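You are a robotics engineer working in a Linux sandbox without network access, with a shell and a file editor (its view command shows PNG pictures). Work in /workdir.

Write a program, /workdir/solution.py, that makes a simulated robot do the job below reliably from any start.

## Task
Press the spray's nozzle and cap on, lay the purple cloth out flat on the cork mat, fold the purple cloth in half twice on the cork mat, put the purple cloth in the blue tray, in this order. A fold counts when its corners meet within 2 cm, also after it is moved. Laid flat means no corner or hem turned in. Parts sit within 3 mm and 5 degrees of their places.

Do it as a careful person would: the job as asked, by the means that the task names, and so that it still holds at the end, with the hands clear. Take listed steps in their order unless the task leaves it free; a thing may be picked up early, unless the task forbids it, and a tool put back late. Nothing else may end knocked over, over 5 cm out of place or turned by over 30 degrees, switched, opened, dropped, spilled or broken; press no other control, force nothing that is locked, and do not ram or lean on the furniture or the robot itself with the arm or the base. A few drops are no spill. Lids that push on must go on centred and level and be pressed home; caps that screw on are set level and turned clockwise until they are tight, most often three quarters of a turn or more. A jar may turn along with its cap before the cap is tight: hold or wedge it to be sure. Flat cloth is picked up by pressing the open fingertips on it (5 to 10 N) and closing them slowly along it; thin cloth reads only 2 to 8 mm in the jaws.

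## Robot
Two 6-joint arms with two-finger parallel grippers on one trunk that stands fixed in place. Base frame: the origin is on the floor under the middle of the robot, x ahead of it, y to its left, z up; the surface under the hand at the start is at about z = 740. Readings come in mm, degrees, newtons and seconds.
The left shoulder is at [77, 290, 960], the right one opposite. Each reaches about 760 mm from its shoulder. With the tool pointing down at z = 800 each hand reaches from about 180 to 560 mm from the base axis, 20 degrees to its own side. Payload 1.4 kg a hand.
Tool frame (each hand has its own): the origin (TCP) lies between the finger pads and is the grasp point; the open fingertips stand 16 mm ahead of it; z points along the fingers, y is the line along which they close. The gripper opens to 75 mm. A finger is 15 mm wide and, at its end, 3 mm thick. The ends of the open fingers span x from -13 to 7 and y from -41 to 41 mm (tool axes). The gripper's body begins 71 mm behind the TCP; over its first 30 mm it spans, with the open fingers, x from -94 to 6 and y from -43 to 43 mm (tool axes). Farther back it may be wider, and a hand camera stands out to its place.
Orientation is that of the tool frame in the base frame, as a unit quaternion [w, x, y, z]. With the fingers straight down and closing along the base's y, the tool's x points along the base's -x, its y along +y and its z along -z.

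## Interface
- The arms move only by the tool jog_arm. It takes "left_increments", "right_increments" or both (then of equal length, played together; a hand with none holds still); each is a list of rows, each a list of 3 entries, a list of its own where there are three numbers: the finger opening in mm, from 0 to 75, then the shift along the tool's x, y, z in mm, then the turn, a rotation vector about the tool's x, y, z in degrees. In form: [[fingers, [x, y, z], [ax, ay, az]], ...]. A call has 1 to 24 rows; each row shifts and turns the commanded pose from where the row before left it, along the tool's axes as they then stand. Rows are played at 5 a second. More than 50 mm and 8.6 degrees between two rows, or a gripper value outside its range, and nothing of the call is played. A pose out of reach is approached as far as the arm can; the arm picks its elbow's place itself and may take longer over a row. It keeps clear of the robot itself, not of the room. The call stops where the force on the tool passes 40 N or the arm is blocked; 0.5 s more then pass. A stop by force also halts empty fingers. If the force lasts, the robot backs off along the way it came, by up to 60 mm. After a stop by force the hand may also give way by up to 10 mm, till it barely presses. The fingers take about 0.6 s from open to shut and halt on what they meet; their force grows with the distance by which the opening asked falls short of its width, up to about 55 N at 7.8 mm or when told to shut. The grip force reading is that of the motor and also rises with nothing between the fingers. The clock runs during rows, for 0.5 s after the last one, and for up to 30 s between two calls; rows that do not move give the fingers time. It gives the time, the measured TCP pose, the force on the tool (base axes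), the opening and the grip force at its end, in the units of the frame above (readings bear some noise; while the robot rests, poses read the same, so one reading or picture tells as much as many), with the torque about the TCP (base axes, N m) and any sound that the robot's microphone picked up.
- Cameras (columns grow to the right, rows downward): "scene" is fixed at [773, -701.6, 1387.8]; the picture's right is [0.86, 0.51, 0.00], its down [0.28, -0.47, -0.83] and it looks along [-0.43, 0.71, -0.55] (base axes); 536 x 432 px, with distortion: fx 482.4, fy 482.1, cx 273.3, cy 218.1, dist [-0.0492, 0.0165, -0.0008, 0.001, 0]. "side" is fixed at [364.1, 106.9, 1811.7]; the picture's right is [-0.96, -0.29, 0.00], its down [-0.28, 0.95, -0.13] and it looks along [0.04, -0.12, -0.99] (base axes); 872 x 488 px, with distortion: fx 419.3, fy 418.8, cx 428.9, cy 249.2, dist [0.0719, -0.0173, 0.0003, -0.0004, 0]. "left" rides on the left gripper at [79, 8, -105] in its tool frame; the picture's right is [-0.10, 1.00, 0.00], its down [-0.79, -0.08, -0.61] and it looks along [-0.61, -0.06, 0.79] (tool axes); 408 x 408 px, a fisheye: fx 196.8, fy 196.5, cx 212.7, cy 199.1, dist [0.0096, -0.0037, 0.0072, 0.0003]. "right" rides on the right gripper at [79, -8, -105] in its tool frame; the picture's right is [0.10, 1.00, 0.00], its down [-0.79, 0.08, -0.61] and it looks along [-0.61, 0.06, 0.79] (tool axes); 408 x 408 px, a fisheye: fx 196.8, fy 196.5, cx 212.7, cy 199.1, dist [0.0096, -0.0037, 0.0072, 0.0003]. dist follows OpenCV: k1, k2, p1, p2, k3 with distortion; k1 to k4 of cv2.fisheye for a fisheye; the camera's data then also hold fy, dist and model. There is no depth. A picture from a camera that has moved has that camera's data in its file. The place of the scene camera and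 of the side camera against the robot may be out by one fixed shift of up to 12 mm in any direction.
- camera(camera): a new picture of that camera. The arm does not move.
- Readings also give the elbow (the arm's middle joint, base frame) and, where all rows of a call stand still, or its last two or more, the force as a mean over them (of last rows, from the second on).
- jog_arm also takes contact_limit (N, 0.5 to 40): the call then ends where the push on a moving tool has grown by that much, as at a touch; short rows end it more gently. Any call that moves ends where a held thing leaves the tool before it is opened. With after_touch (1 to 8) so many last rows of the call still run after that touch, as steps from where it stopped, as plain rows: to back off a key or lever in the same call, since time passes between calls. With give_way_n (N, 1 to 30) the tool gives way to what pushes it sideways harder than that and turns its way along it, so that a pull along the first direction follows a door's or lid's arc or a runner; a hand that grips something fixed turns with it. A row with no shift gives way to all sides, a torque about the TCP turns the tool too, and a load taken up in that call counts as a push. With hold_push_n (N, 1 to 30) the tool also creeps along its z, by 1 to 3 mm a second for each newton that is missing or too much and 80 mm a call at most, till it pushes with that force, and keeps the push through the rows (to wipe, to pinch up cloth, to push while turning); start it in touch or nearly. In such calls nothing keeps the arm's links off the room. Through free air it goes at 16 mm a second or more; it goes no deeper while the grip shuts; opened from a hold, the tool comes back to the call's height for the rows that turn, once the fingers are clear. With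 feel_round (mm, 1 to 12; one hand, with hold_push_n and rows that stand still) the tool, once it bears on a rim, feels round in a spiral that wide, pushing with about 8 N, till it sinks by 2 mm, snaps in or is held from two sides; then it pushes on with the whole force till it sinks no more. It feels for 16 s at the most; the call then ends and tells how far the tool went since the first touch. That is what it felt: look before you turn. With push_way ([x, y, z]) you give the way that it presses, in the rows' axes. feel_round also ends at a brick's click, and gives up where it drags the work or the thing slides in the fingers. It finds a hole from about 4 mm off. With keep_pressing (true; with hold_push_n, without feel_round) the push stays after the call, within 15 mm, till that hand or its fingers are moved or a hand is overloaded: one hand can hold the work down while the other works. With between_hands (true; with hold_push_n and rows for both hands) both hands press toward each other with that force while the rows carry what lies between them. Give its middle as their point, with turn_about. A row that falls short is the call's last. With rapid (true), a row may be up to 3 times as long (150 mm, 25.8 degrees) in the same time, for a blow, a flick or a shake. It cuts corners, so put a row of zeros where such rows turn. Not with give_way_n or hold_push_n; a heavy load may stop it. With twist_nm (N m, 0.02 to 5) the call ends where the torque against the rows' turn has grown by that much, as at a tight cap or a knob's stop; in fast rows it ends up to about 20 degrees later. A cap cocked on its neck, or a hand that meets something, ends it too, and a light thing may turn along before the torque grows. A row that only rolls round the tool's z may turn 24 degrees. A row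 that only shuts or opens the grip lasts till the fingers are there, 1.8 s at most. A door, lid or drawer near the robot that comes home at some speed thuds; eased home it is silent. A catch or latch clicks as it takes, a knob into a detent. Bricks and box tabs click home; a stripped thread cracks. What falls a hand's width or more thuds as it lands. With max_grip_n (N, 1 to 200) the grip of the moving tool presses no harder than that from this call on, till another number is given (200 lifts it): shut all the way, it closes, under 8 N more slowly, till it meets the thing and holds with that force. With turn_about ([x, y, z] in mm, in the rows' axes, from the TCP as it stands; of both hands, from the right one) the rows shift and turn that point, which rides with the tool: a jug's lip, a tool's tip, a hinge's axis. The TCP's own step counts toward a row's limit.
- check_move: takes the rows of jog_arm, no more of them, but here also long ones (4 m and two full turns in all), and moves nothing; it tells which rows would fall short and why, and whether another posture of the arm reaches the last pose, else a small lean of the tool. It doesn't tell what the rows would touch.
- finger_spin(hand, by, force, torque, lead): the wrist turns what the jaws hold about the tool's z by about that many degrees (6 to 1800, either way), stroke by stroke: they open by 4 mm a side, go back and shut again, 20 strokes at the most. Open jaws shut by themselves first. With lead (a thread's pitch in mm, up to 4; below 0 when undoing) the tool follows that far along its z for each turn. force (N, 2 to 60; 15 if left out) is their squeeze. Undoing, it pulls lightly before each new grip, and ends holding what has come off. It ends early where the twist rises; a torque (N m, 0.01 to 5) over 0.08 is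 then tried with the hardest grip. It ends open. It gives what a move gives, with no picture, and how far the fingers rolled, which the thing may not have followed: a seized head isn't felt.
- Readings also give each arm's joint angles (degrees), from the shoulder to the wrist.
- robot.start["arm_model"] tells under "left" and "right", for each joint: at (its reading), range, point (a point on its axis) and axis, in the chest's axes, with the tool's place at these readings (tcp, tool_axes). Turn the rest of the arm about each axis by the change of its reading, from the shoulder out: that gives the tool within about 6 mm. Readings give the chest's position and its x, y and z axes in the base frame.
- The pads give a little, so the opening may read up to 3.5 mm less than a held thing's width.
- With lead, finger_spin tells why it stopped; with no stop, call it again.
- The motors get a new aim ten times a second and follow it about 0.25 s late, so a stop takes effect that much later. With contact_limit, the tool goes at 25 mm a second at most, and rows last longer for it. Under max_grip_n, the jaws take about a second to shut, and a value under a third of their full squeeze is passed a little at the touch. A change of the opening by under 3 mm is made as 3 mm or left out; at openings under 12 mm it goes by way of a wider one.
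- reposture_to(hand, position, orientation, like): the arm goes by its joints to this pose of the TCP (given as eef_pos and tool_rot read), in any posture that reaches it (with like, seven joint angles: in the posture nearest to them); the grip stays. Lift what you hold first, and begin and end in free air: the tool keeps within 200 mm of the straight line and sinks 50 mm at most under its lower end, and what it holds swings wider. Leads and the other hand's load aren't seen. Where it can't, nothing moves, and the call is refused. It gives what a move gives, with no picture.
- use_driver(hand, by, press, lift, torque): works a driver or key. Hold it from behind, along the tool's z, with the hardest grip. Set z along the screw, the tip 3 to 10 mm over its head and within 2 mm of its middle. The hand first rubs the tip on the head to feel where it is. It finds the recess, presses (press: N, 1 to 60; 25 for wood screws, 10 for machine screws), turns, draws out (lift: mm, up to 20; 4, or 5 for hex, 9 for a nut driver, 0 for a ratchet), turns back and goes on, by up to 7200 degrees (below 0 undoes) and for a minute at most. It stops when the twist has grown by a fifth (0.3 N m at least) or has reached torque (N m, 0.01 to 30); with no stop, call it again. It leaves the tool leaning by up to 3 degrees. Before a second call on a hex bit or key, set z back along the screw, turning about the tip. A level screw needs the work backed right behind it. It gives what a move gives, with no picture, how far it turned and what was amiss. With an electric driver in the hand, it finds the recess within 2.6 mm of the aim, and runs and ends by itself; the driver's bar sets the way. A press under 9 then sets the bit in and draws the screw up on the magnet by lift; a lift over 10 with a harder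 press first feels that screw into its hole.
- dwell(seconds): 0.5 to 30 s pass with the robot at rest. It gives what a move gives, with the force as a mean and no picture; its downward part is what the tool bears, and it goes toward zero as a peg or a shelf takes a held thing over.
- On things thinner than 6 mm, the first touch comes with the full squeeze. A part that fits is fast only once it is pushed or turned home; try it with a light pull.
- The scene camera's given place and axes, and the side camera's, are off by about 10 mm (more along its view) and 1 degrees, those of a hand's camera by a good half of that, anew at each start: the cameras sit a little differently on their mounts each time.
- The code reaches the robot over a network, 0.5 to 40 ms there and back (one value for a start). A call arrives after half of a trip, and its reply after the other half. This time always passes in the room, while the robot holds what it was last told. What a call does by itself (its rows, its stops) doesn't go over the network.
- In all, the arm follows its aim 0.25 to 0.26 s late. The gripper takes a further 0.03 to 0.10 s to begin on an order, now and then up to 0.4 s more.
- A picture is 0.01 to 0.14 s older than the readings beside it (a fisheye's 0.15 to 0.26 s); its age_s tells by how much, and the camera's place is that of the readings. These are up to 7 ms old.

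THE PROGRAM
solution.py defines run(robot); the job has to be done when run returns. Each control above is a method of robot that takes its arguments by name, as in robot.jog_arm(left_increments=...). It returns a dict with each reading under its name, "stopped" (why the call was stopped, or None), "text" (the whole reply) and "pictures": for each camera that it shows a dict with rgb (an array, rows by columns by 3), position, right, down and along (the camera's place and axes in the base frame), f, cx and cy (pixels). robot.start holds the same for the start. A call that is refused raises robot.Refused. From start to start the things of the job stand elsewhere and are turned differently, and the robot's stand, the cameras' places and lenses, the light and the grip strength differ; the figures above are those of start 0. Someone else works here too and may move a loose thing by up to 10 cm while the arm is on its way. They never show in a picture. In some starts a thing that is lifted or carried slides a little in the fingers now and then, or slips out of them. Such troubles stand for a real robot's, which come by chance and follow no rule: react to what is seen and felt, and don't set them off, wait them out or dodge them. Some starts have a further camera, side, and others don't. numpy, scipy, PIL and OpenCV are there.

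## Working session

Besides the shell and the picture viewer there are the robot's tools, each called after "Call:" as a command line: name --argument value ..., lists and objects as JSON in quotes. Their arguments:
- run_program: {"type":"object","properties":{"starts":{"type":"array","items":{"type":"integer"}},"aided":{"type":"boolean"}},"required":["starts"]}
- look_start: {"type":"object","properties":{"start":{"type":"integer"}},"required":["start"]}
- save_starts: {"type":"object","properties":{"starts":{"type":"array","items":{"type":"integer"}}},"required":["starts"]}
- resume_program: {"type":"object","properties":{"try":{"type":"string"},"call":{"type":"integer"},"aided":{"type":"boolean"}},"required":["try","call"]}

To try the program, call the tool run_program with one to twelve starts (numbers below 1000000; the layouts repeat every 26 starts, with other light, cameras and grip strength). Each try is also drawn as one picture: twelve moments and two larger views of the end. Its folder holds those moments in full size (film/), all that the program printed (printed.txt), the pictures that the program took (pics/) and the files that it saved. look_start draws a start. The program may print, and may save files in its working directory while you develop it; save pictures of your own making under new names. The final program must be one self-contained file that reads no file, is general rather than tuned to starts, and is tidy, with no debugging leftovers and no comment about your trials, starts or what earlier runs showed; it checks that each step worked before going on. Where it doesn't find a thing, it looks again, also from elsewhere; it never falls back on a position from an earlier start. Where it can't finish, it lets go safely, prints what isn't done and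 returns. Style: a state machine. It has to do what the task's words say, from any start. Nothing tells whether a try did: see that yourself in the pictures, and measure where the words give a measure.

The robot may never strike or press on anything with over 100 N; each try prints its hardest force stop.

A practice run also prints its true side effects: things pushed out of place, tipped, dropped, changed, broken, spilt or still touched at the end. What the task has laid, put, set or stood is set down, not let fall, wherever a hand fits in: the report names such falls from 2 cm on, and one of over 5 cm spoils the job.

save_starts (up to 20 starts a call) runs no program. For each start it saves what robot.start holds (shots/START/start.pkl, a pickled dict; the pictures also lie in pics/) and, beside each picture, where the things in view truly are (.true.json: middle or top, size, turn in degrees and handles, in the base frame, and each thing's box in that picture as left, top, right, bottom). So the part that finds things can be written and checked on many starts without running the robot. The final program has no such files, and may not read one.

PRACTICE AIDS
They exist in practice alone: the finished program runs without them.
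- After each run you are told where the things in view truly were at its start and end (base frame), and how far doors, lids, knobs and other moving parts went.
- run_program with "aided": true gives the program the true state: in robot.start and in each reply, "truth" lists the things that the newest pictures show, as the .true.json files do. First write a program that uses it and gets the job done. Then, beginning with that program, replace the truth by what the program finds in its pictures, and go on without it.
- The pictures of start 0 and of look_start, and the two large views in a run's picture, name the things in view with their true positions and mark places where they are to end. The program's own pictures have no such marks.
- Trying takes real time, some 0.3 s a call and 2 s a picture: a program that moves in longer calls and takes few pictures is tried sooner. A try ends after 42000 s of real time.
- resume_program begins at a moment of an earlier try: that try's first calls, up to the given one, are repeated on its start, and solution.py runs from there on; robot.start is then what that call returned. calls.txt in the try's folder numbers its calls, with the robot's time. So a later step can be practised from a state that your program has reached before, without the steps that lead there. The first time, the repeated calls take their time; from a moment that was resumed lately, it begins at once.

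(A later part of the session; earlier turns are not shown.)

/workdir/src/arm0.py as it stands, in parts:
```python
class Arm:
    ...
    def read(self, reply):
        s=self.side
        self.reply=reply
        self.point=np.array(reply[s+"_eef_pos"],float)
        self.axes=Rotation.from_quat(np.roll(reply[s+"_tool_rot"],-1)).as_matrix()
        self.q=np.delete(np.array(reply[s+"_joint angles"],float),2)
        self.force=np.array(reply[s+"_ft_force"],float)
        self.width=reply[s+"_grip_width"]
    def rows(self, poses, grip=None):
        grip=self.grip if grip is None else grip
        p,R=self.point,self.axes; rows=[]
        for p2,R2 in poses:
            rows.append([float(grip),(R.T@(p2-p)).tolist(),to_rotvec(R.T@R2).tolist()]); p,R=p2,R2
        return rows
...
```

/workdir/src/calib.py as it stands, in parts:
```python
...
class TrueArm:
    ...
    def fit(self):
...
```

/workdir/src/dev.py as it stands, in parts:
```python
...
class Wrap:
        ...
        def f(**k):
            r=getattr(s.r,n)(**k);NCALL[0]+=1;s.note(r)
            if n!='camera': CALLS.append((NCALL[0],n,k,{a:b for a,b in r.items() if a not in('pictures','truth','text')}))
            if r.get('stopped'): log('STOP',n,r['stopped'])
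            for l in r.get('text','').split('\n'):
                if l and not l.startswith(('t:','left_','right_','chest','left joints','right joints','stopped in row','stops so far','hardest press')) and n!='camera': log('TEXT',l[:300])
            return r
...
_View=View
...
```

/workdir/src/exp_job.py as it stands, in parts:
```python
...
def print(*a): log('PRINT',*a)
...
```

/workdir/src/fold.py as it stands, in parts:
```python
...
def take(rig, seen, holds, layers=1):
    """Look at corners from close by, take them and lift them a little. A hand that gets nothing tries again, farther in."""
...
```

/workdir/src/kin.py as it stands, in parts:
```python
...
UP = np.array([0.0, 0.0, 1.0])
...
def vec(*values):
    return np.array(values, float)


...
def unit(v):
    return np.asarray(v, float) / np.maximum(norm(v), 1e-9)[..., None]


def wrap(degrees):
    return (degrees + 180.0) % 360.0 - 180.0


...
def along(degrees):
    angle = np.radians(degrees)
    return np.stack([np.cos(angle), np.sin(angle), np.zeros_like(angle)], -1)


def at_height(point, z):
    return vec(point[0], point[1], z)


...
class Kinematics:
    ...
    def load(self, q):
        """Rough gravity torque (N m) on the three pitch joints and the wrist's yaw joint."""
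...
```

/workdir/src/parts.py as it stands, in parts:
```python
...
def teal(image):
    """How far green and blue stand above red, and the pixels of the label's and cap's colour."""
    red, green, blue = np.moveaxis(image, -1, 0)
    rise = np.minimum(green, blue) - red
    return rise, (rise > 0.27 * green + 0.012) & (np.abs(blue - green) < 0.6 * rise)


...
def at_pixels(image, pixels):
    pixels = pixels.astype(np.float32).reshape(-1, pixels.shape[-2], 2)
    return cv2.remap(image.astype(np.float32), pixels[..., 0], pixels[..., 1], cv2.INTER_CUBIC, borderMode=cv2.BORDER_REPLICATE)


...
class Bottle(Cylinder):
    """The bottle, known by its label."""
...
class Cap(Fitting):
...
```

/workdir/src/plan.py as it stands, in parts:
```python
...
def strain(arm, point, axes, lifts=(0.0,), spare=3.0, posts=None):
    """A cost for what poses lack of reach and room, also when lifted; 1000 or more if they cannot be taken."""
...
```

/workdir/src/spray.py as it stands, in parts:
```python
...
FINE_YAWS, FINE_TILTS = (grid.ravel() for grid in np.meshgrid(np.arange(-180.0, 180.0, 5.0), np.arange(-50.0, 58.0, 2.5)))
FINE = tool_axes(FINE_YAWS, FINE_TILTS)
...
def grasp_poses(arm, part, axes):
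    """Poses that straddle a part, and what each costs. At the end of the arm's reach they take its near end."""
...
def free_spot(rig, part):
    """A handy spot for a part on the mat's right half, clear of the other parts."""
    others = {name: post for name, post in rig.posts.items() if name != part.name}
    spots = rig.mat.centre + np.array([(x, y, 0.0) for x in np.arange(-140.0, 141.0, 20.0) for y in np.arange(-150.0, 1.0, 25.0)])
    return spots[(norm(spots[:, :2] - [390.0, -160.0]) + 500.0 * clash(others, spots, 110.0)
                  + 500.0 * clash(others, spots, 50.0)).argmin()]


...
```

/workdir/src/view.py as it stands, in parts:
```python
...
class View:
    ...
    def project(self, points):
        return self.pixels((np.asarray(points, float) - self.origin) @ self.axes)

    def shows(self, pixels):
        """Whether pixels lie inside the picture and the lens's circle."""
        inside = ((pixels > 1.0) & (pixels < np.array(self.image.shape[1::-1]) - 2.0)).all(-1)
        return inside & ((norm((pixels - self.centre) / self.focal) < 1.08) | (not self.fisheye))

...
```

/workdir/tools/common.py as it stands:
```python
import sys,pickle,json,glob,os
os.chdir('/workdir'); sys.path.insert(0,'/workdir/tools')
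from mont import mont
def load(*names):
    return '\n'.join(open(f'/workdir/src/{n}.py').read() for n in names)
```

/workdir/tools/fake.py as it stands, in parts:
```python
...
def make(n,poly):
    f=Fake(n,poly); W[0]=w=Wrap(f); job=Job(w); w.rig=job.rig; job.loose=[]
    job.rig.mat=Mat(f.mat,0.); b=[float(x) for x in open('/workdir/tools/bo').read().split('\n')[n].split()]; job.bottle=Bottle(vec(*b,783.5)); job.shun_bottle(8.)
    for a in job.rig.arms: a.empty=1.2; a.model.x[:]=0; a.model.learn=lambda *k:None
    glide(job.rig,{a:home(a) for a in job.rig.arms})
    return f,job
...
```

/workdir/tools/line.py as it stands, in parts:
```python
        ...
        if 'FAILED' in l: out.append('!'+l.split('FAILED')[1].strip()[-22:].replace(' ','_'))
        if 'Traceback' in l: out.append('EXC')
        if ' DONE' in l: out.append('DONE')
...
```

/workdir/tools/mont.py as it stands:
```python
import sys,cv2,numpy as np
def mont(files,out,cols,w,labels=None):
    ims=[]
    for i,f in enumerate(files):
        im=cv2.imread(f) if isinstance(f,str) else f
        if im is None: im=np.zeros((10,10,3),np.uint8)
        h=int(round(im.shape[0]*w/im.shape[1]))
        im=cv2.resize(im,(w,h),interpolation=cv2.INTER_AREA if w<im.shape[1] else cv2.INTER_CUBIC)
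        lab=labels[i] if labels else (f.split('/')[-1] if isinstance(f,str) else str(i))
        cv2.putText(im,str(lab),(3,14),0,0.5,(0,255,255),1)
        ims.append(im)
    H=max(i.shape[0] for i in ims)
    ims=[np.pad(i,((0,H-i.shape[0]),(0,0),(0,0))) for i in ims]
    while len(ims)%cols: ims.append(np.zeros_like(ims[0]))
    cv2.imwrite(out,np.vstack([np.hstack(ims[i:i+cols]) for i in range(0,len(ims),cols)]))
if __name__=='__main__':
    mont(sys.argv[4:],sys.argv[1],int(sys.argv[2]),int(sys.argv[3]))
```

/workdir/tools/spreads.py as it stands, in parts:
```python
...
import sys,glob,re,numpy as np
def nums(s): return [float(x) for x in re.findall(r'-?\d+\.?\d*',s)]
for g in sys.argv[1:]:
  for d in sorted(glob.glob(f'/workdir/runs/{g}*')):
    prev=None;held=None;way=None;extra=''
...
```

```bash
cd /workdir && awk '/^\[(6[0-9]|7[0-9]|8[0-9]|9[0-9]|10[0-4])\]/' runs/114_start14/dev.txt | cut -c1-130; ls runs/114_start15/pics | sed -n 55,75p | tr '\n' ' '; sed -n '211p' runs/114_start15/calls.txt | cut -c1-200
```

```text
[60]    inspect [ 626.7 -291.2  748. ] [ 0.  0. -1.] [1.0, 1.0]
[60]     seen [('nozzle', [626.0, -291.1, 748.0], -90.0, 0)]
[60]       end -0.74 0.89 0.8
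[60]       end -0.74 0.89 0.79
[60] STATE take_part 71.0
[60]    take (0, 20) 17.9 0.09
[63]       close nozzle [ 636.8 -295.1  748. ] 1.0 True
[66]       close nozzle [ 636.8 -296.8  748. ] 1.0 True
[69]       close nozzle [ 632.5 -295.1  748. ] 1.0 True
[70]       sink 0.0 [-0.2 -0.2 13.5] [ 3.6 -0.1 -0.5] False
[71]       sink 0.0 [ 0.7 -0.3 12.2] [ 2.7 -0.1 -0.1] False
[72]       sink 0.0 [-0.7  0.   7.2] [ 3.1  0.1 -0.4] False
[73]       sink 0.0 [-1.1  0.   5.2] [ 2.5  0.1 -0.5] False
[74]       sink 0.0 [-0.3  0.3  4.4] [ 1.1  0.3 -0.3] False
[75]       sink 0.0 [0.9 0.4 3.7] [-2.5  0.3  0.5] False
[76]       sink 0.0 [ 0.3  0.2 -0.4] [ 1.1  0.  -0.1] False
[78]    grasp [ 631.3 -293.9  746.5] 1.0 [ 1.5 -1.   1.2]
[81]    closed 12.1 0.87 [ 9.8  0.  13.6]
[82] STATE push_part 92.4
[82]    push (-85, 20) 18.26
[86]       close bottle [ 411.1 -334.6  783.5] 0.5 True
[89]       close bottle [ 409.8 -333.1  783.5] 0.49 True
[92]       close bottle [ 409.7 -332.4  783.5] 0.53 True
[92]       slid [ 0.2 -0.   0.6] 0.95
[92]    MISALIGN ahead 1.3 side 1.0 z -1.3 (-85, 20)
[93]       sink 0.0 [-0.1  0.2 28.7] [-0.5 -0.1  0.9] False
[94]       sink 0.0 [ 0.4 -0.4 26.7] [ 0.1 -0.1  0.3] False
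[95]       sink 0.0 [-0.  -0.3 24.6] [-0.1 -0.   0.5] False
[96]       sink 0.0 [-0.5 -0.1 21.8] [-0.3  0.1  0.6] False
[97]       sink 0.0 [-0.2 -0.1 19.3] [-0.1  0.1  0.8] False
[98]       sink 0.0 [-0.2 -0.2 17.1] [0.  0.4 0.7] False
[99]       sink 0.0 [-0.1 -0.3 14.5] [0.  0.1 0.9] False
[100]       sink 6.4 [ 0.6 -0.8 14.9] [0.2 0.3 7.2] False
[100]    touched 3.22
[101]       sink 12.9 [ 1.3 -0.3 15.5] [ 0.3  0.4 13.6] False
[102]       sink 14.3 [ 1.1 -0.8 15.5] [ 0.6  0.3 15.1] False
[103]       sink 14.8 [ 1.2 -1.6 14.9] [ 0.8 -0.4 15.5] False
[104] STOP jog_arm stopped in row 3 (right hand): the held thing left the tool; the commanded pose is now the measured one
[104] TEXT heard: thud
[104]       sink 4.2 [-5.6  2.1  6.4] [ 0.1 -0.7  4.9] False
[104]    pushed -0.0 4.92 -9.09 -0.17 False
[104]     pushed [('nozzle', [308.1, -232.9, 760.0], -124.0, 97), ('bottle', [355.5, -277.4, 761.0], 43.0, 90)]
081_right.json 081_right.png 085_right.json 085_right.png 098_right.json 098_right.png 101_right.json 101_right.png 107_right.json 107_right.png 110_right.json 110_right.png 114_right.json 114_right.png 138_right.json 138_right.png 142_right.json 142_right.png 143_scene.json 143_scene.png 146_right.json 211 240.9 s camera
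```

```bash
cd /workdir && cat > tools/sp.py <<'E'
# usage: sp.py RUNGLOB.. : compact history of the spray stage
import sys,glob,re
def nums(s): return [float(x) for x in re.findall(r'-?\d+\.?\d*',s)]
for g in sys.argv[1:]:
  for d in sorted(glob.glob(f'/workdir/runs/{g}*'),key=lambda d:(d.split('_start')[0],int(d.split('start')[-1]))):
    out=[]
    for l in open(d+'/dev.txt'):
        r=l.split(']',1)[-1].strip(); n=nums(r)
        if r.startswith('turn '): out.append(f'turn({n[0]:.0f},{n[1]:.0f}>{n[2]:.0f},{n[3]:.0f})')
        if r.startswith('take '): out.append(f'take({n[0]:.0f},{n[1]:.0f})')
        if r.startswith('closed '): out[-1]+=f'[{n[2]:.0f},{n[4]:.0f}]'
        if r.startswith('push '): out.append(f'push{n[0]:.0f}')
        if r.startswith('MISALIGN'): out.append(f'({n[0]:.1f},{n[1]:.1f})')
        if r.startswith('pushed') and ('True' in r or 'False' in r): out[-1]+='+' if 'True' in r else '-'
        if r.startswith('hangs'): out.append('hangs')
        if r.startswith('RESULT'): out.append(f'{r.split()[1][:3].upper()}{n[2]:.1f}')
        if 'FAILED' in l: out.append('!'+l.split('FAILED')[1].strip()[-14:].replace(' ','_')+'@'+l[1:l.index(']')])
        if 'Traceback' in l: out.append('EXC')
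        if 'STATE locate_tray' in l: out.append(f'={n[-1]:.0f}s'); break
    print(d.split('/')[-1].replace('_start','/'),' '.join(out)[:int(__import__('os').environ.get('W',520))])
E
python3 tools/sp.py 114_ | grep -v "^114/\(8\|14\) "; W=300 python3 tools/sp.py 093_
```

```text
114/4 take(-85,10)[2,12] push49 !re_it_was_seen@88 push49 (-0.1,0.4)+ NOZ-0.1 turn(10,22>-85,22)[1,7] turn(-85,-35>-65,50)[-1,12] take(25,10)[3,14] push39 !re_it_was_seen@278 push24 !re_it_was_seen@291 push24 !re_it_was_seen@304 push19 !re_it_was_seen@317 push24 !re_it_was_seen@330 push24 !re_it_was_seen@343 push24 !re_it_was_seen@356 push24 !re_it_was_seen@369 push24 !re_it_was_seen@382
114/5 take(115,10)[2,12] push-54 (0.2,0.8)+ NOZ-0.2 turn(-85,-42>-65,48)[-2,13] take(25,10)[3,13] push-75 (0.2,0.4)+ CAP0.3 =297s
114/7 take(9,38)[4,11] take(29,10)[2,10] push-15 (-0.5,-0.3)+ NOZ-0.7 turn(125,-7>25,-7)[2,7] turn(25,50>130,-18)[0,9] take(25,10)[3,13] push4 !of_the_fingers@307 take(25,10)[3,14] push4 (0.2,-0.5)+ CAP-0.4 =430s
114/11 take(0,20)[2,12] push-5 (-0.5,0.1)- (-1.3,-0.5)+ NOZ-0.5 turn(80,45>-59,-45)[2,7] take(25,20)[4,14] push0 (1.4,-0.2)- (1.0,0.2)- (0.8,0.4)- (-0.6,0.4)+ CAP-0.1 =388s
114/12 take(0,38)[9,12] take(29,10)[1,11] push84 (-0.2,-0.6)+ NOZ-0.3 turn(125,-28>19,-28)[2,13] turn(20,30>29,30)[2,6] turn(29,30>29,30)[2,8] turn(29,50>-5,-18)[2,8] take(29,10)[2,13] push24 (0.7,1.0)+ CAP-0.2 =453s
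114/15 take(0,10)[2,10] push4 (-0.4,1.4)+ NOZ0.2 turn(59,-42>-65,48)[-6,16] take(25,10)[5,15] push19 !re_it_was_seen@211 push19 !re_it_was_seen@224 push19 !re_it_was_seen@237 push19 !re_it_was_seen@250 push19 !re_it_was_seen@263 push19 !re_it_was_seen@276 push19 !re_it_was_seen@289 push19 !re_it_was_seen@302 push19 !re_it_was_seen@315
114/17 take(-5,10)[2,11] push-9 (0.3,0.2)+ NOZ0.6 turn(-5,50>-59,50)[0,20] !of_the_fingers@158 turn(140,-15>20,-15)[4,9] turn(20,30>25,30)[3,8] !of_the_fingers@254 turn(20,42>150,-48)[0,8] !of_the_fingers@299 turn(45,48>95,-42)[-5,14] take(25,10)[3,14] push-50 (0.5,-0.2)+ CAP0.2 =473s
114/19 take(9,38)[4,12] push4 (-0.9,0.9)- (5.2,1.4)+ NOZ-1.9 turn(19,-35>-65,50)[-4,9] take(19,35)[7,14] push-15 (0.2,-0.3)+ CAP-1.7 =315s
114/21 take(-5,15)[2,12] push-95 (0.5,0.5)+ NOZ-0.1 turn(-40,45>110,45)[2,6] turn(20,30>25,30)[1,6] turn(25,30>25,30)[1,6] turn(25,30>20,30)[1,8] turn(20,30>25,30)[1,7] turn(25,30>25,30)[1,6] turn(25,30>20,30)[0,8] turn(20,50>29,-15)[1,8] take(25,15)[3,15] push-95 (0.5,0.1)+ CAP0.2 =598s
114/24 turn(59,45>95,-42)[4,11] turn(95,-42>-65,48)[-7,19] take(25,10)[3,10] push0 (0.8,0.1)+ NOZ-0.3 turn(70,45>100,-45)[0,8] !of_the_fingers@257 turn(-45,48>100,-42)[8,13] turn(-80,-18>-65,50)[2,10] take(25,10)[4,14] push0 (1.2,-0.5)+ CAP0.0 =477s
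093/0 take(10,15)[4,11] push-80 (-0.0,0.2)+ NOZ-0.1 turn(70,45>100,-45)[1,7] take(25,10)[3,13] push9 (1.3,0.5)+ CAP0.4 =282s
093/1 take(-25,10)[2,10] push4 (0.8,-0.4)+ NOZ-0.4 turn(10,22>-80,22)[1,6] turn(100,50>-95,-15)[-0,7] take(20,10)[4,14] push14 (1.0,-0.3)+ CAP-0.2 =323s
093/2 take(-25,10)[2,12] push4 (-0.5,0.5)+ NOZ-0.3 turn(-105,-5>19,-5)[2,6] !of_the_fingers@162 turn(-70,42>90,-48)[6,13] turn(90,42>145,-48)[1,7] take(25,10)[3,14] push-25 (0.5,-0.6)+ CAP-0.3 =370s
093/4 !g_on_the_bench@60 !g_on_the_bench@76 !g_on_the_bench@92 !g_on_the_bench@108 !g_on_the_bench@124 !g_on_the_bench@140 !g_on_the_bench@156 !g_on_the_bench@172 !g_on_the_bench@188
093/5 take(115,10)[2,12] push5 !re_it_was_seen@99 !g_on_the_bench@115 !g_on_the_bench@131 !g_on_the_bench@147 !g_on_the_bench@163 !g_on_the_bench@179 !g_on_the_bench@195 !g_on_the_bench@211 !g_on_the_bench@227
093/6 take(-5,28)[3,12] push9 (1.3,0.3)+ NOZ0.5 turn(70,-42>-65,48)[-5,17] take(25,28)[5,14] push14 (1.4,0.5)+ CAP0.9 =275s
093/7 take(9,38)[7,10] take(29,10)[2,11] push-20 (0.4,-0.2)+ NOZ-0.8 turn(125,-15>25,-15)[2,9] turn(25,30>20,30)[0,7] turn(20,50>14,-15)[0,7] take(20,10)[2,14] push-10 (0.2,-1.2)+ CAP-0.6 =417s
093/8 take(5,10)[2,11] push-5 (-0.1,-0.3)+ NOZ0.3 turn(115,-30>-70,-10)[-2,12] turn(20,30>25,30)[4,7] turn(25,30>25,30)[3,7] turn(25,50>25,-15)[2,8] !of_the_fingers@298 turn(25,50>140,-15)[0,7] take(25,10)[3,14] push-5 (0.0,-0.1)+ CAP0.1 =464s
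093/9 take(0,10)[2,12] push15 (-0.9,-0.1)+ NOZ-0.9 turn(-75,45>-70,-45)[2,7] take(25,10)[4,14] push-14 !re_it_was_seen@206 push-14 !of_the_fingers@226 take(25,10)[4,15] push-45 !of_the_fingers@280 turn(-55,50>-45,-40)[5,13] turn(135,-40>-59,50)[-1,13] take(25,10)[4,14] push-19 (0.4,-0.0)+ CAP0.2 =512s
093/10 take(119,0)[2,11] push30 (0.6,0.4)+ NOZ0.0 turn(50,42>100,-48)[2,6] take(29,10)[2,13] push29 !of_the_fingers@212 take(29,10)[4,14] push4 (1.5,-0.1)+ CAP0.2 =331s
093/11 take(0,20)[2,12] push9 (-1.0,0.6)- (-2.1,-0.2)+ NOZ-0.6 turn(80,45>-59,-45)[2,8] take(25,20)[5,13] push0 (1.8,0.8)- (0.5,-0.0)- (0.7,0.6)- (0.4,-0.3)+ CAP-0.1 =388s
093/13 take(20,10)[4,10] push-5 (0.5,0.5)- (0.4,0.7)- (0.6,0.4)- (1.5,1.0)+ NOZ0.1 turn(119,-18>14,-18)[2,9] turn(14,30>25,30)[1,8] turn(25,30>25,30)[-0,7] turn(25,50>0,-15)[0,8] take(20,10)[4,13] push-5 (1.0,0.2)+ CAP0.0 =490s
```

```bash
cd /workdir && grep -h -B6 "slipped out" runs/114_*/dev.txt runs/093_*/dev.txt | grep -v -E "STATE|sink|grasp|find|found" | cut -c1-140 | head -64
```

```text
[154]    closed 24.8 0.49 [ 0.5  0.  19.8]
[156] STOP jog_arm stopped in row 12 (right hand): the held thing left the tool; the commanded pose is now the measured one
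[158] FAILED the cap slipped out of the fingers
--
[250]    closed 24.8 0.65 [3.  0.  7.7]
[251] STOP jog_arm stopped in row 4 (right hand): the held thing left the tool; the commanded pose is now the measured one
[254] FAILED the cap slipped out of the fingers
--
[295]    closed 25.0 0.77 [ 0.1 -0.   7.5]
[297] STOP jog_arm stopped in row 11 (right hand): the held thing left the tool; the commanded pose is now the measured one
[299] FAILED the cap slipped out of the fingers
--
[253]    closed 25.1 0.87 [0.3 0.  7.7]
[254] STOP jog_arm stopped in row 4 (right hand): the held thing left the tool; the commanded pose is now the measured one
[257] FAILED the cap slipped out of the fingers
--
[297] STOP jog_arm stopped in row 4 (right hand): the held thing left the tool; the commanded pose is now the measured one
[297]    push (4, 10) -106.59
[301]       close bottle [ 502.8 -287.1  783.5] 0.53 True
[304]       close bottle [ 503.5 -286.7  783.5] 0.63 True
[307]       close bottle [ 503.2 -286.2  783.5] 0.69 True
[307] FAILED the cap slipped out of the fingers
--
[202]    push (29, 10) -139.25
[203] STOP jog_arm stopped in row 5 (right hand): the held thing left the tool; the commanded pose is now the measured one
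[203] TEXT heard: thud
[206]       close bottle [ 455.3 -257.6  783.5] 0.68 True
[209]       close bottle [ 456.1 -256.7  783.5] 0.74 True
[212]       close bottle [ 455.  -257.1  783.5] 0.74 True
[212] FAILED the cap slipped out of the fingers
--
[158]    closed 25.2 0.94 [ 1.9 -0.   6.5]
[160] STOP jog_arm stopped in row 12 (right hand): the held thing left the tool; the commanded pose is now the measured one
[162] FAILED the cap slipped out of the fingers
--
[294]    closed 24.9 0.97 [1.5 0.  7.5]
[297] STOP jog_arm stopped in row 1 (right hand): the held thing left the tool; the commanded pose is now the measured one
[298] FAILED the cap slipped out of the fingers
--
[217]    push (-14, 10) -85.71
[220]       close bottle [ 417.3 -409.2  783.5] 0.36 True
[223]       close bottle [ 416.3 -408.9  783.5] 0.37 True
[226]       close bottle [ 416.6 -408.2  783.5] 0.43 True
[226] FAILED the cap slipped out of the fingers
--
[269]    closed 25.0 1.0 [ 3.7 -0.  14.8]
[270]    push (-45, 10) -88.06
[274]       close bottle [ 416.4 -410.1  783.5] 0.24 True
[277]       close bottle [ 416.6 -410.1  783.5] 0.26 True
[280]       close bottle [ 415.6 -410.   783.5] 0.29 True
[280] FAILED the cap slipped out of the fingers
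```

```bash
cd /workdir && cat > tools/pic.py <<'E'
# usage: pic.py width RUN:call.. : pictures of a run
from common import *
import cv2
ims=[];lab=[]
for a in sys.argv[2:]:
    r,c=a.split(':'); f=glob.glob(f'/workdir/runs/{r}/pics/{int(c):03d}_*.png')[0]; im=cv2.imread(f)
    ims.append(im[::-1,::-1].copy() if im.shape[0]==408 else im); lab.append(a)
mont(ims,'view/a.png',min(len(ims),4),int(sys.argv[1]),lab)
E
tools/py tools/pic.py 408 114_start15:211 114_start4:88 114_start4:278 114_start14:78
```

```text
Traceback (most recent call last):
  File "/workdir/tools/pic.py", line 6, in <module>
    r,c=a.split(':'); f=glob.glob(f'/workdir/runs/{r}/pics/{int(c):03d}_*.png')[0]; im=cv2.imread(f)
                        ~~~~~~~~~~~~~~~~~~~~~~~~~~~~~~~~~~~~~~~~~~~~~~~~~~~~~~~^^^
IndexError: list index out of range
```

View /workdir/view/a.png

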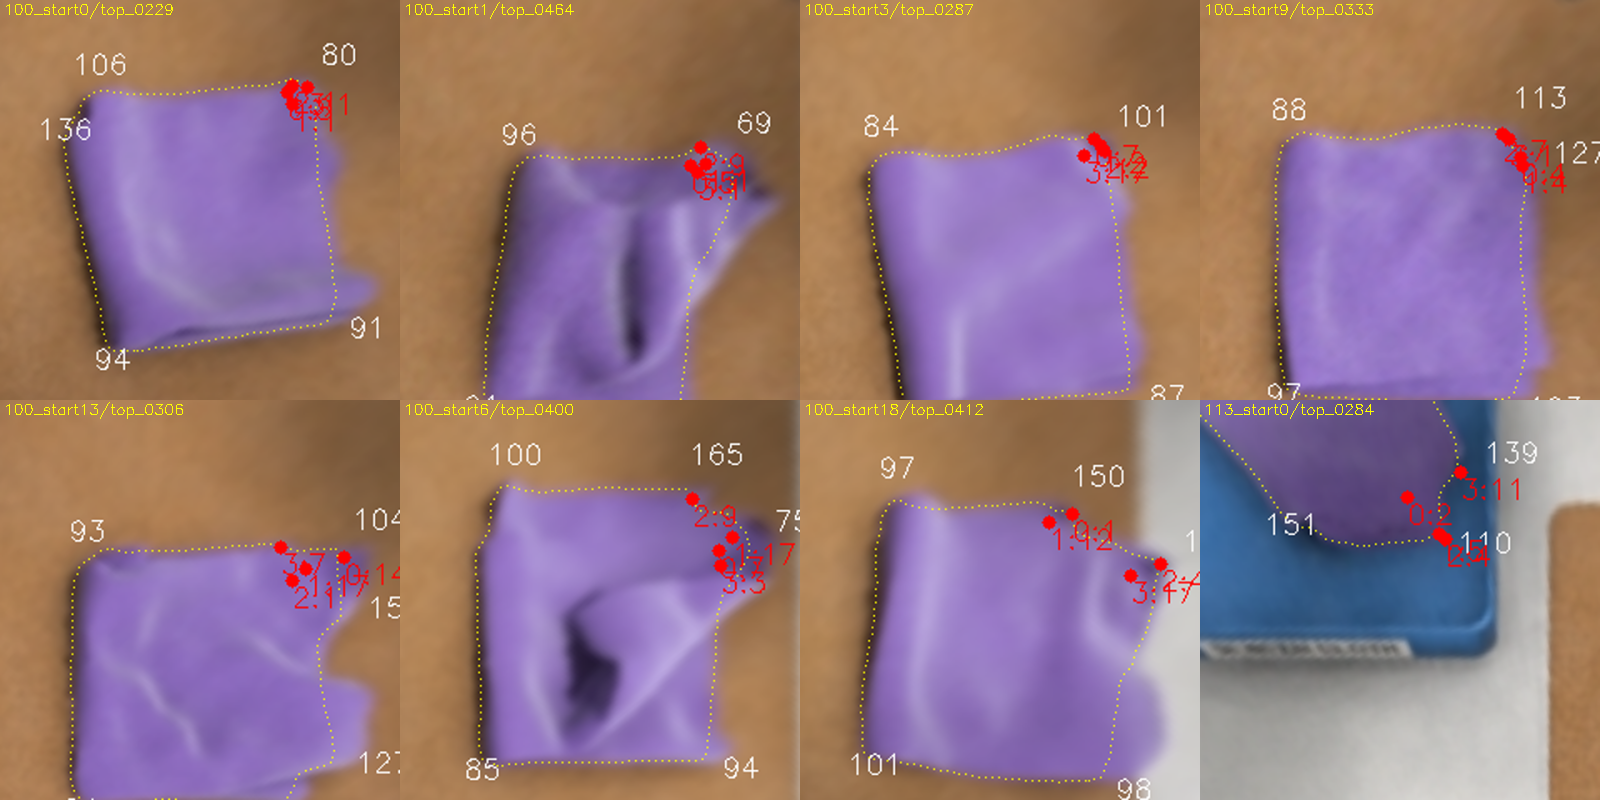

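```bash
cd /workdir && for s in 15 4 14; do ls runs/114_start$s/pics/*.png | sed 's/.*\///; s/_.*//' | tr '\n' ' '; echo; done | cut -c1-420
```

```text
000 000 000 000 001 002 006 010 013 017 021 024 028 033 036 040 044 048 051 055 057 060 064 067 071 074 078 081 085 098 101 107 110 114 138 142 143 146 149 153 156 160 163 166 170 182 185 190 205 209 212 215 218 232 236 241 242 245 248 251 255 256 259 262 265 268 269 272 275 278 281 282 285 288 291 294 295 298 301 304 307 308 311 314 317 320 321 324 327 330 333 334 337 340 343 346 349 
000 000 000 000 001 002 006 010 013 017 020 024 029 032 036 040 044 047 051 053 056 060 063 067 070 074 077 081 094 097 103 104 107 111 114 118 121 124 151 155 156 159 162 166 169 173 176 180 183 186 189 203 206 211 227 230 234 237 240 252 255 259 278 281 284 287 291 304 308 313 314 317 320 323 326 327 330 333 336 339 340 343 346 349 352 353 356 359 362 365 366 369 372 375 378 379 382 385 388 391 392 395 398 401 404 
000 000 000 000 001 002 006 010 013 017 020 024 028 032 035 039 043 046 050 052 055 059 062 066 069 073 076 080 090 094 100 103 107 125 146 150 153 156 159 163 167 171 175 178 182 184 187 190 193 197 200 203 206 210 220 224 227 230 233 236 240 243 246 249 252 263 266 272 275 278 297 304 322 330 348 355 373 380 398 405 423 430 434 451 454 457 460 463 466 470 473 476 486 489 492 495 498 501 504 507 511 514 517 528 531 
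```

```bash
cd /workdir && cat > tools/pic.py <<'E'
# usage: pic.py width RUN:call.. : pictures of a run
from common import *
import cv2
ims=[];lab=[]
for a in sys.argv[2:]:
    r,c=a.split(':'); cams=[int(l.split()[0]) for l in open(f'/workdir/runs/{r}/calls.txt') if 'camera' in l]
    fs=sorted([f for f in glob.glob(f'/workdir/runs/{r}/pics/*.png') if '/000_' not in f],key=lambda f:int(f.split('/')[-1].split('_')[0]))
    im=cv2.imread(fs[sum(k<=int(c) for k in cams)-1])
    ims.append(im[::-1,::-1].copy() if im.shape[0]==408 else im); lab.append(a)
mont(ims,'view/a.png',min(len(ims),4),int(sys.argv[1]),lab)
E
tools/py tools/pic.py 408 114_start15:211 114_start4:88 114_start14:78 114_start14:81
```

```text
(no output)
```

View /workdir/view/a.png

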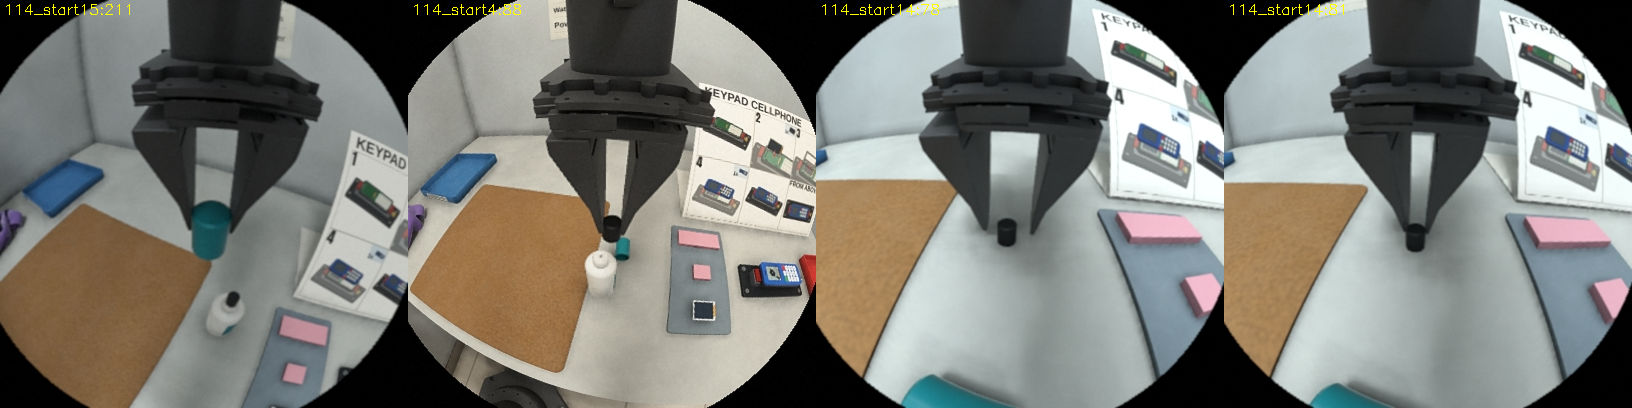

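```bash
cd /workdir && cat > /tmp/lab.py <<'E'
exec(open('/workdir/tools/fake.py').read())
import json
print=builtins.print
def log(*a): pass
A=np.arange(-180.,180.,10.); tot=np.zeros(36); cnt=np.zeros(36); rows=[]
for n in range(26):
    st=pickle.load(open(f'/workdir/shots/{n}/start.pkl','rb'))
    t=[t for t in json.load(open(f'/workdir/shots/{n}/pics/000_scene.true.json'))['things'] if 'bottle' in t['name']][0]
    rows.append((n,t['centre'][:2],int(wrap(t['yaw']-90))))
    for cam in ('scene','right'):
        v=_View(st['pictures'][cam]); b=Bottle(np.array(t['centre'])-UP*13.5)
        if not v.shows(v.project(b.centre)): continue
        if along(t['yaw']-90)@unit(at_height(v.origin-b.centre,0))<0.2: continue
        b.fit([v],(6,2,1,.3))
        nm=along(A+t['yaw']-90); P=b.centre+nm*b.radius+UP*np.linspace(-26,26,7)[:,None,None]
        f=(nm@unit(at_height(v.origin-b.centre,0))>.4); tot+=f*at_pixels(teal(v.image)[1],v.project(P)).mean(0); cnt+=f
print([(int(a),round(float(x),2)) for a,x,c in zip(A,tot/(cnt+1e-9),cnt) if c>0]); print(rows)
f,job=make(8,[[0,0]]*4); arm=job.right; job.rig.posts={'bottle':job.bottle.post}
for h in (25,):
    part=Cap(vec(379,-160,756),along(h)); spot=free_spot(job.rig,part); print(spot)
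    pts,c=grasp_poses(arm,part,FINE)
    for yaw in (25,-155): print(yaw,[(int(t),int(x)) for t,x in zip(FINE_TILTS[FINE_YAWS==yaw],c[FINE_YAWS==yaw])][::2])
    pl=strain(arm,np.tile(spot+UP*20,(len(FINE),1)),FINE,(0.,50.)).reshape(-1,72)
    print([(int(t),int(p.min()),int(FINE_YAWS[p.argmin()])) for t,p in zip(FINE_TILTS[::72],pl)][::2])
E
tools/py /tmp/lab.py
```

```text
[(-140, -0.0), (-130, -0.01), (-120, 0.21), (-110, 0.81), (-100, 0.63), (-90, 0.64), (-80, 0.67), (-70, 0.61), (-60, 0.58), (-50, 0.55), (-40, 0.51), (-30, 0.6), (-20, 0.61), (-10, 0.64), (0, 0.62), (10, 0.67), (20, 0.64), (30, 0.73), (40, 0.81), (50, 0.85), (60, 0.9), (70, 0.9), (80, 0.83), (90, 1.0), (100, 0.8), (110, 0.91), (120, 0.34)]
[(0, [486.0, -245.0], -164), (1, [488.0, -296.0], 66), (2, [296.0, -282.0], -141), (3, [352.0, -407.0], 172), (4, [515.0, -283.0], 8), (5, [431.0, -272.0], 37), (6, [599.0, -309.0], -77), (7, [505.0, -296.0], -112), (8, [421.0, -311.0], 56), (9, [411.0, -402.0], -87), (10, [462.0, -277.0], -145), (11, [593.0, -276.0], 75), (12, [421.0, -286.0], -31), (13, [483.0, -340.0], 144), (14, [409.0, -350.0], 17), (15, [508.0, -316.0], -39), (16, [425.0, -261.0], -14), (17, [410.0, -359.0], -172), (18, [549.0, -191.0], -90), (19, [672.0, -320.0], 170), (20, [487.0, -238.0], -38), (21, [459.0, -352.0], 15), (22, [429.0, -356.0], -78), (23, [651.0, -265.0], -115), (24, [491.0, -282.0], 80), (25, [569.0, -258.0], -147)]
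[ 398. -170.  743.]
25 [(-50, 2369), (-45, 2312), (-40, 2271), (-35, 2181), (-30, 167), (-25, 9), (-20, 0), (-15, 0), (-10, 0), (-5, 0), (0, 0), (5, 0), (10, 0), (15, 0), (20, 0), (25, 0), (30, 0), (35, 0), (40, 0), (45, 0), (50, 13), (55, 1057)]
-155 [(-50, 4802), (-45, 4743), (-40, 4679), (-35, 4608), (-30, 2545), (-25, 2545), (-20, 2546), (-15, 2546), (-10, 2546), (-5, 2547), (0, 2547), (5, 2548), (10, 2549), (15, 2549), (20, 2550), (25, 2551), (30, 2552), (35, 2552), (40, 2553), (45, 2554), (50, 2568), (55, 3593)]
[(-50, 1022, 100), (-45, 2, 95), (-40, 0, 90), (-35, 0, 80), (-30, 0, 70), (-25, 0, -20), (-20, 0, -20), (-15, 0, -25), (-10, 0, -85), (-5, 0, -90), (0, 0, -95), (5, 0, -90), (10, 0, -90), (15, 0, -85), (20, 0, -85), (25, 0, -80), (30, 0, -75), (35, 0, -75), (40, 0, -70), (45, 0, -70), (50, 10, -65), (55, 1033, -60)]
```

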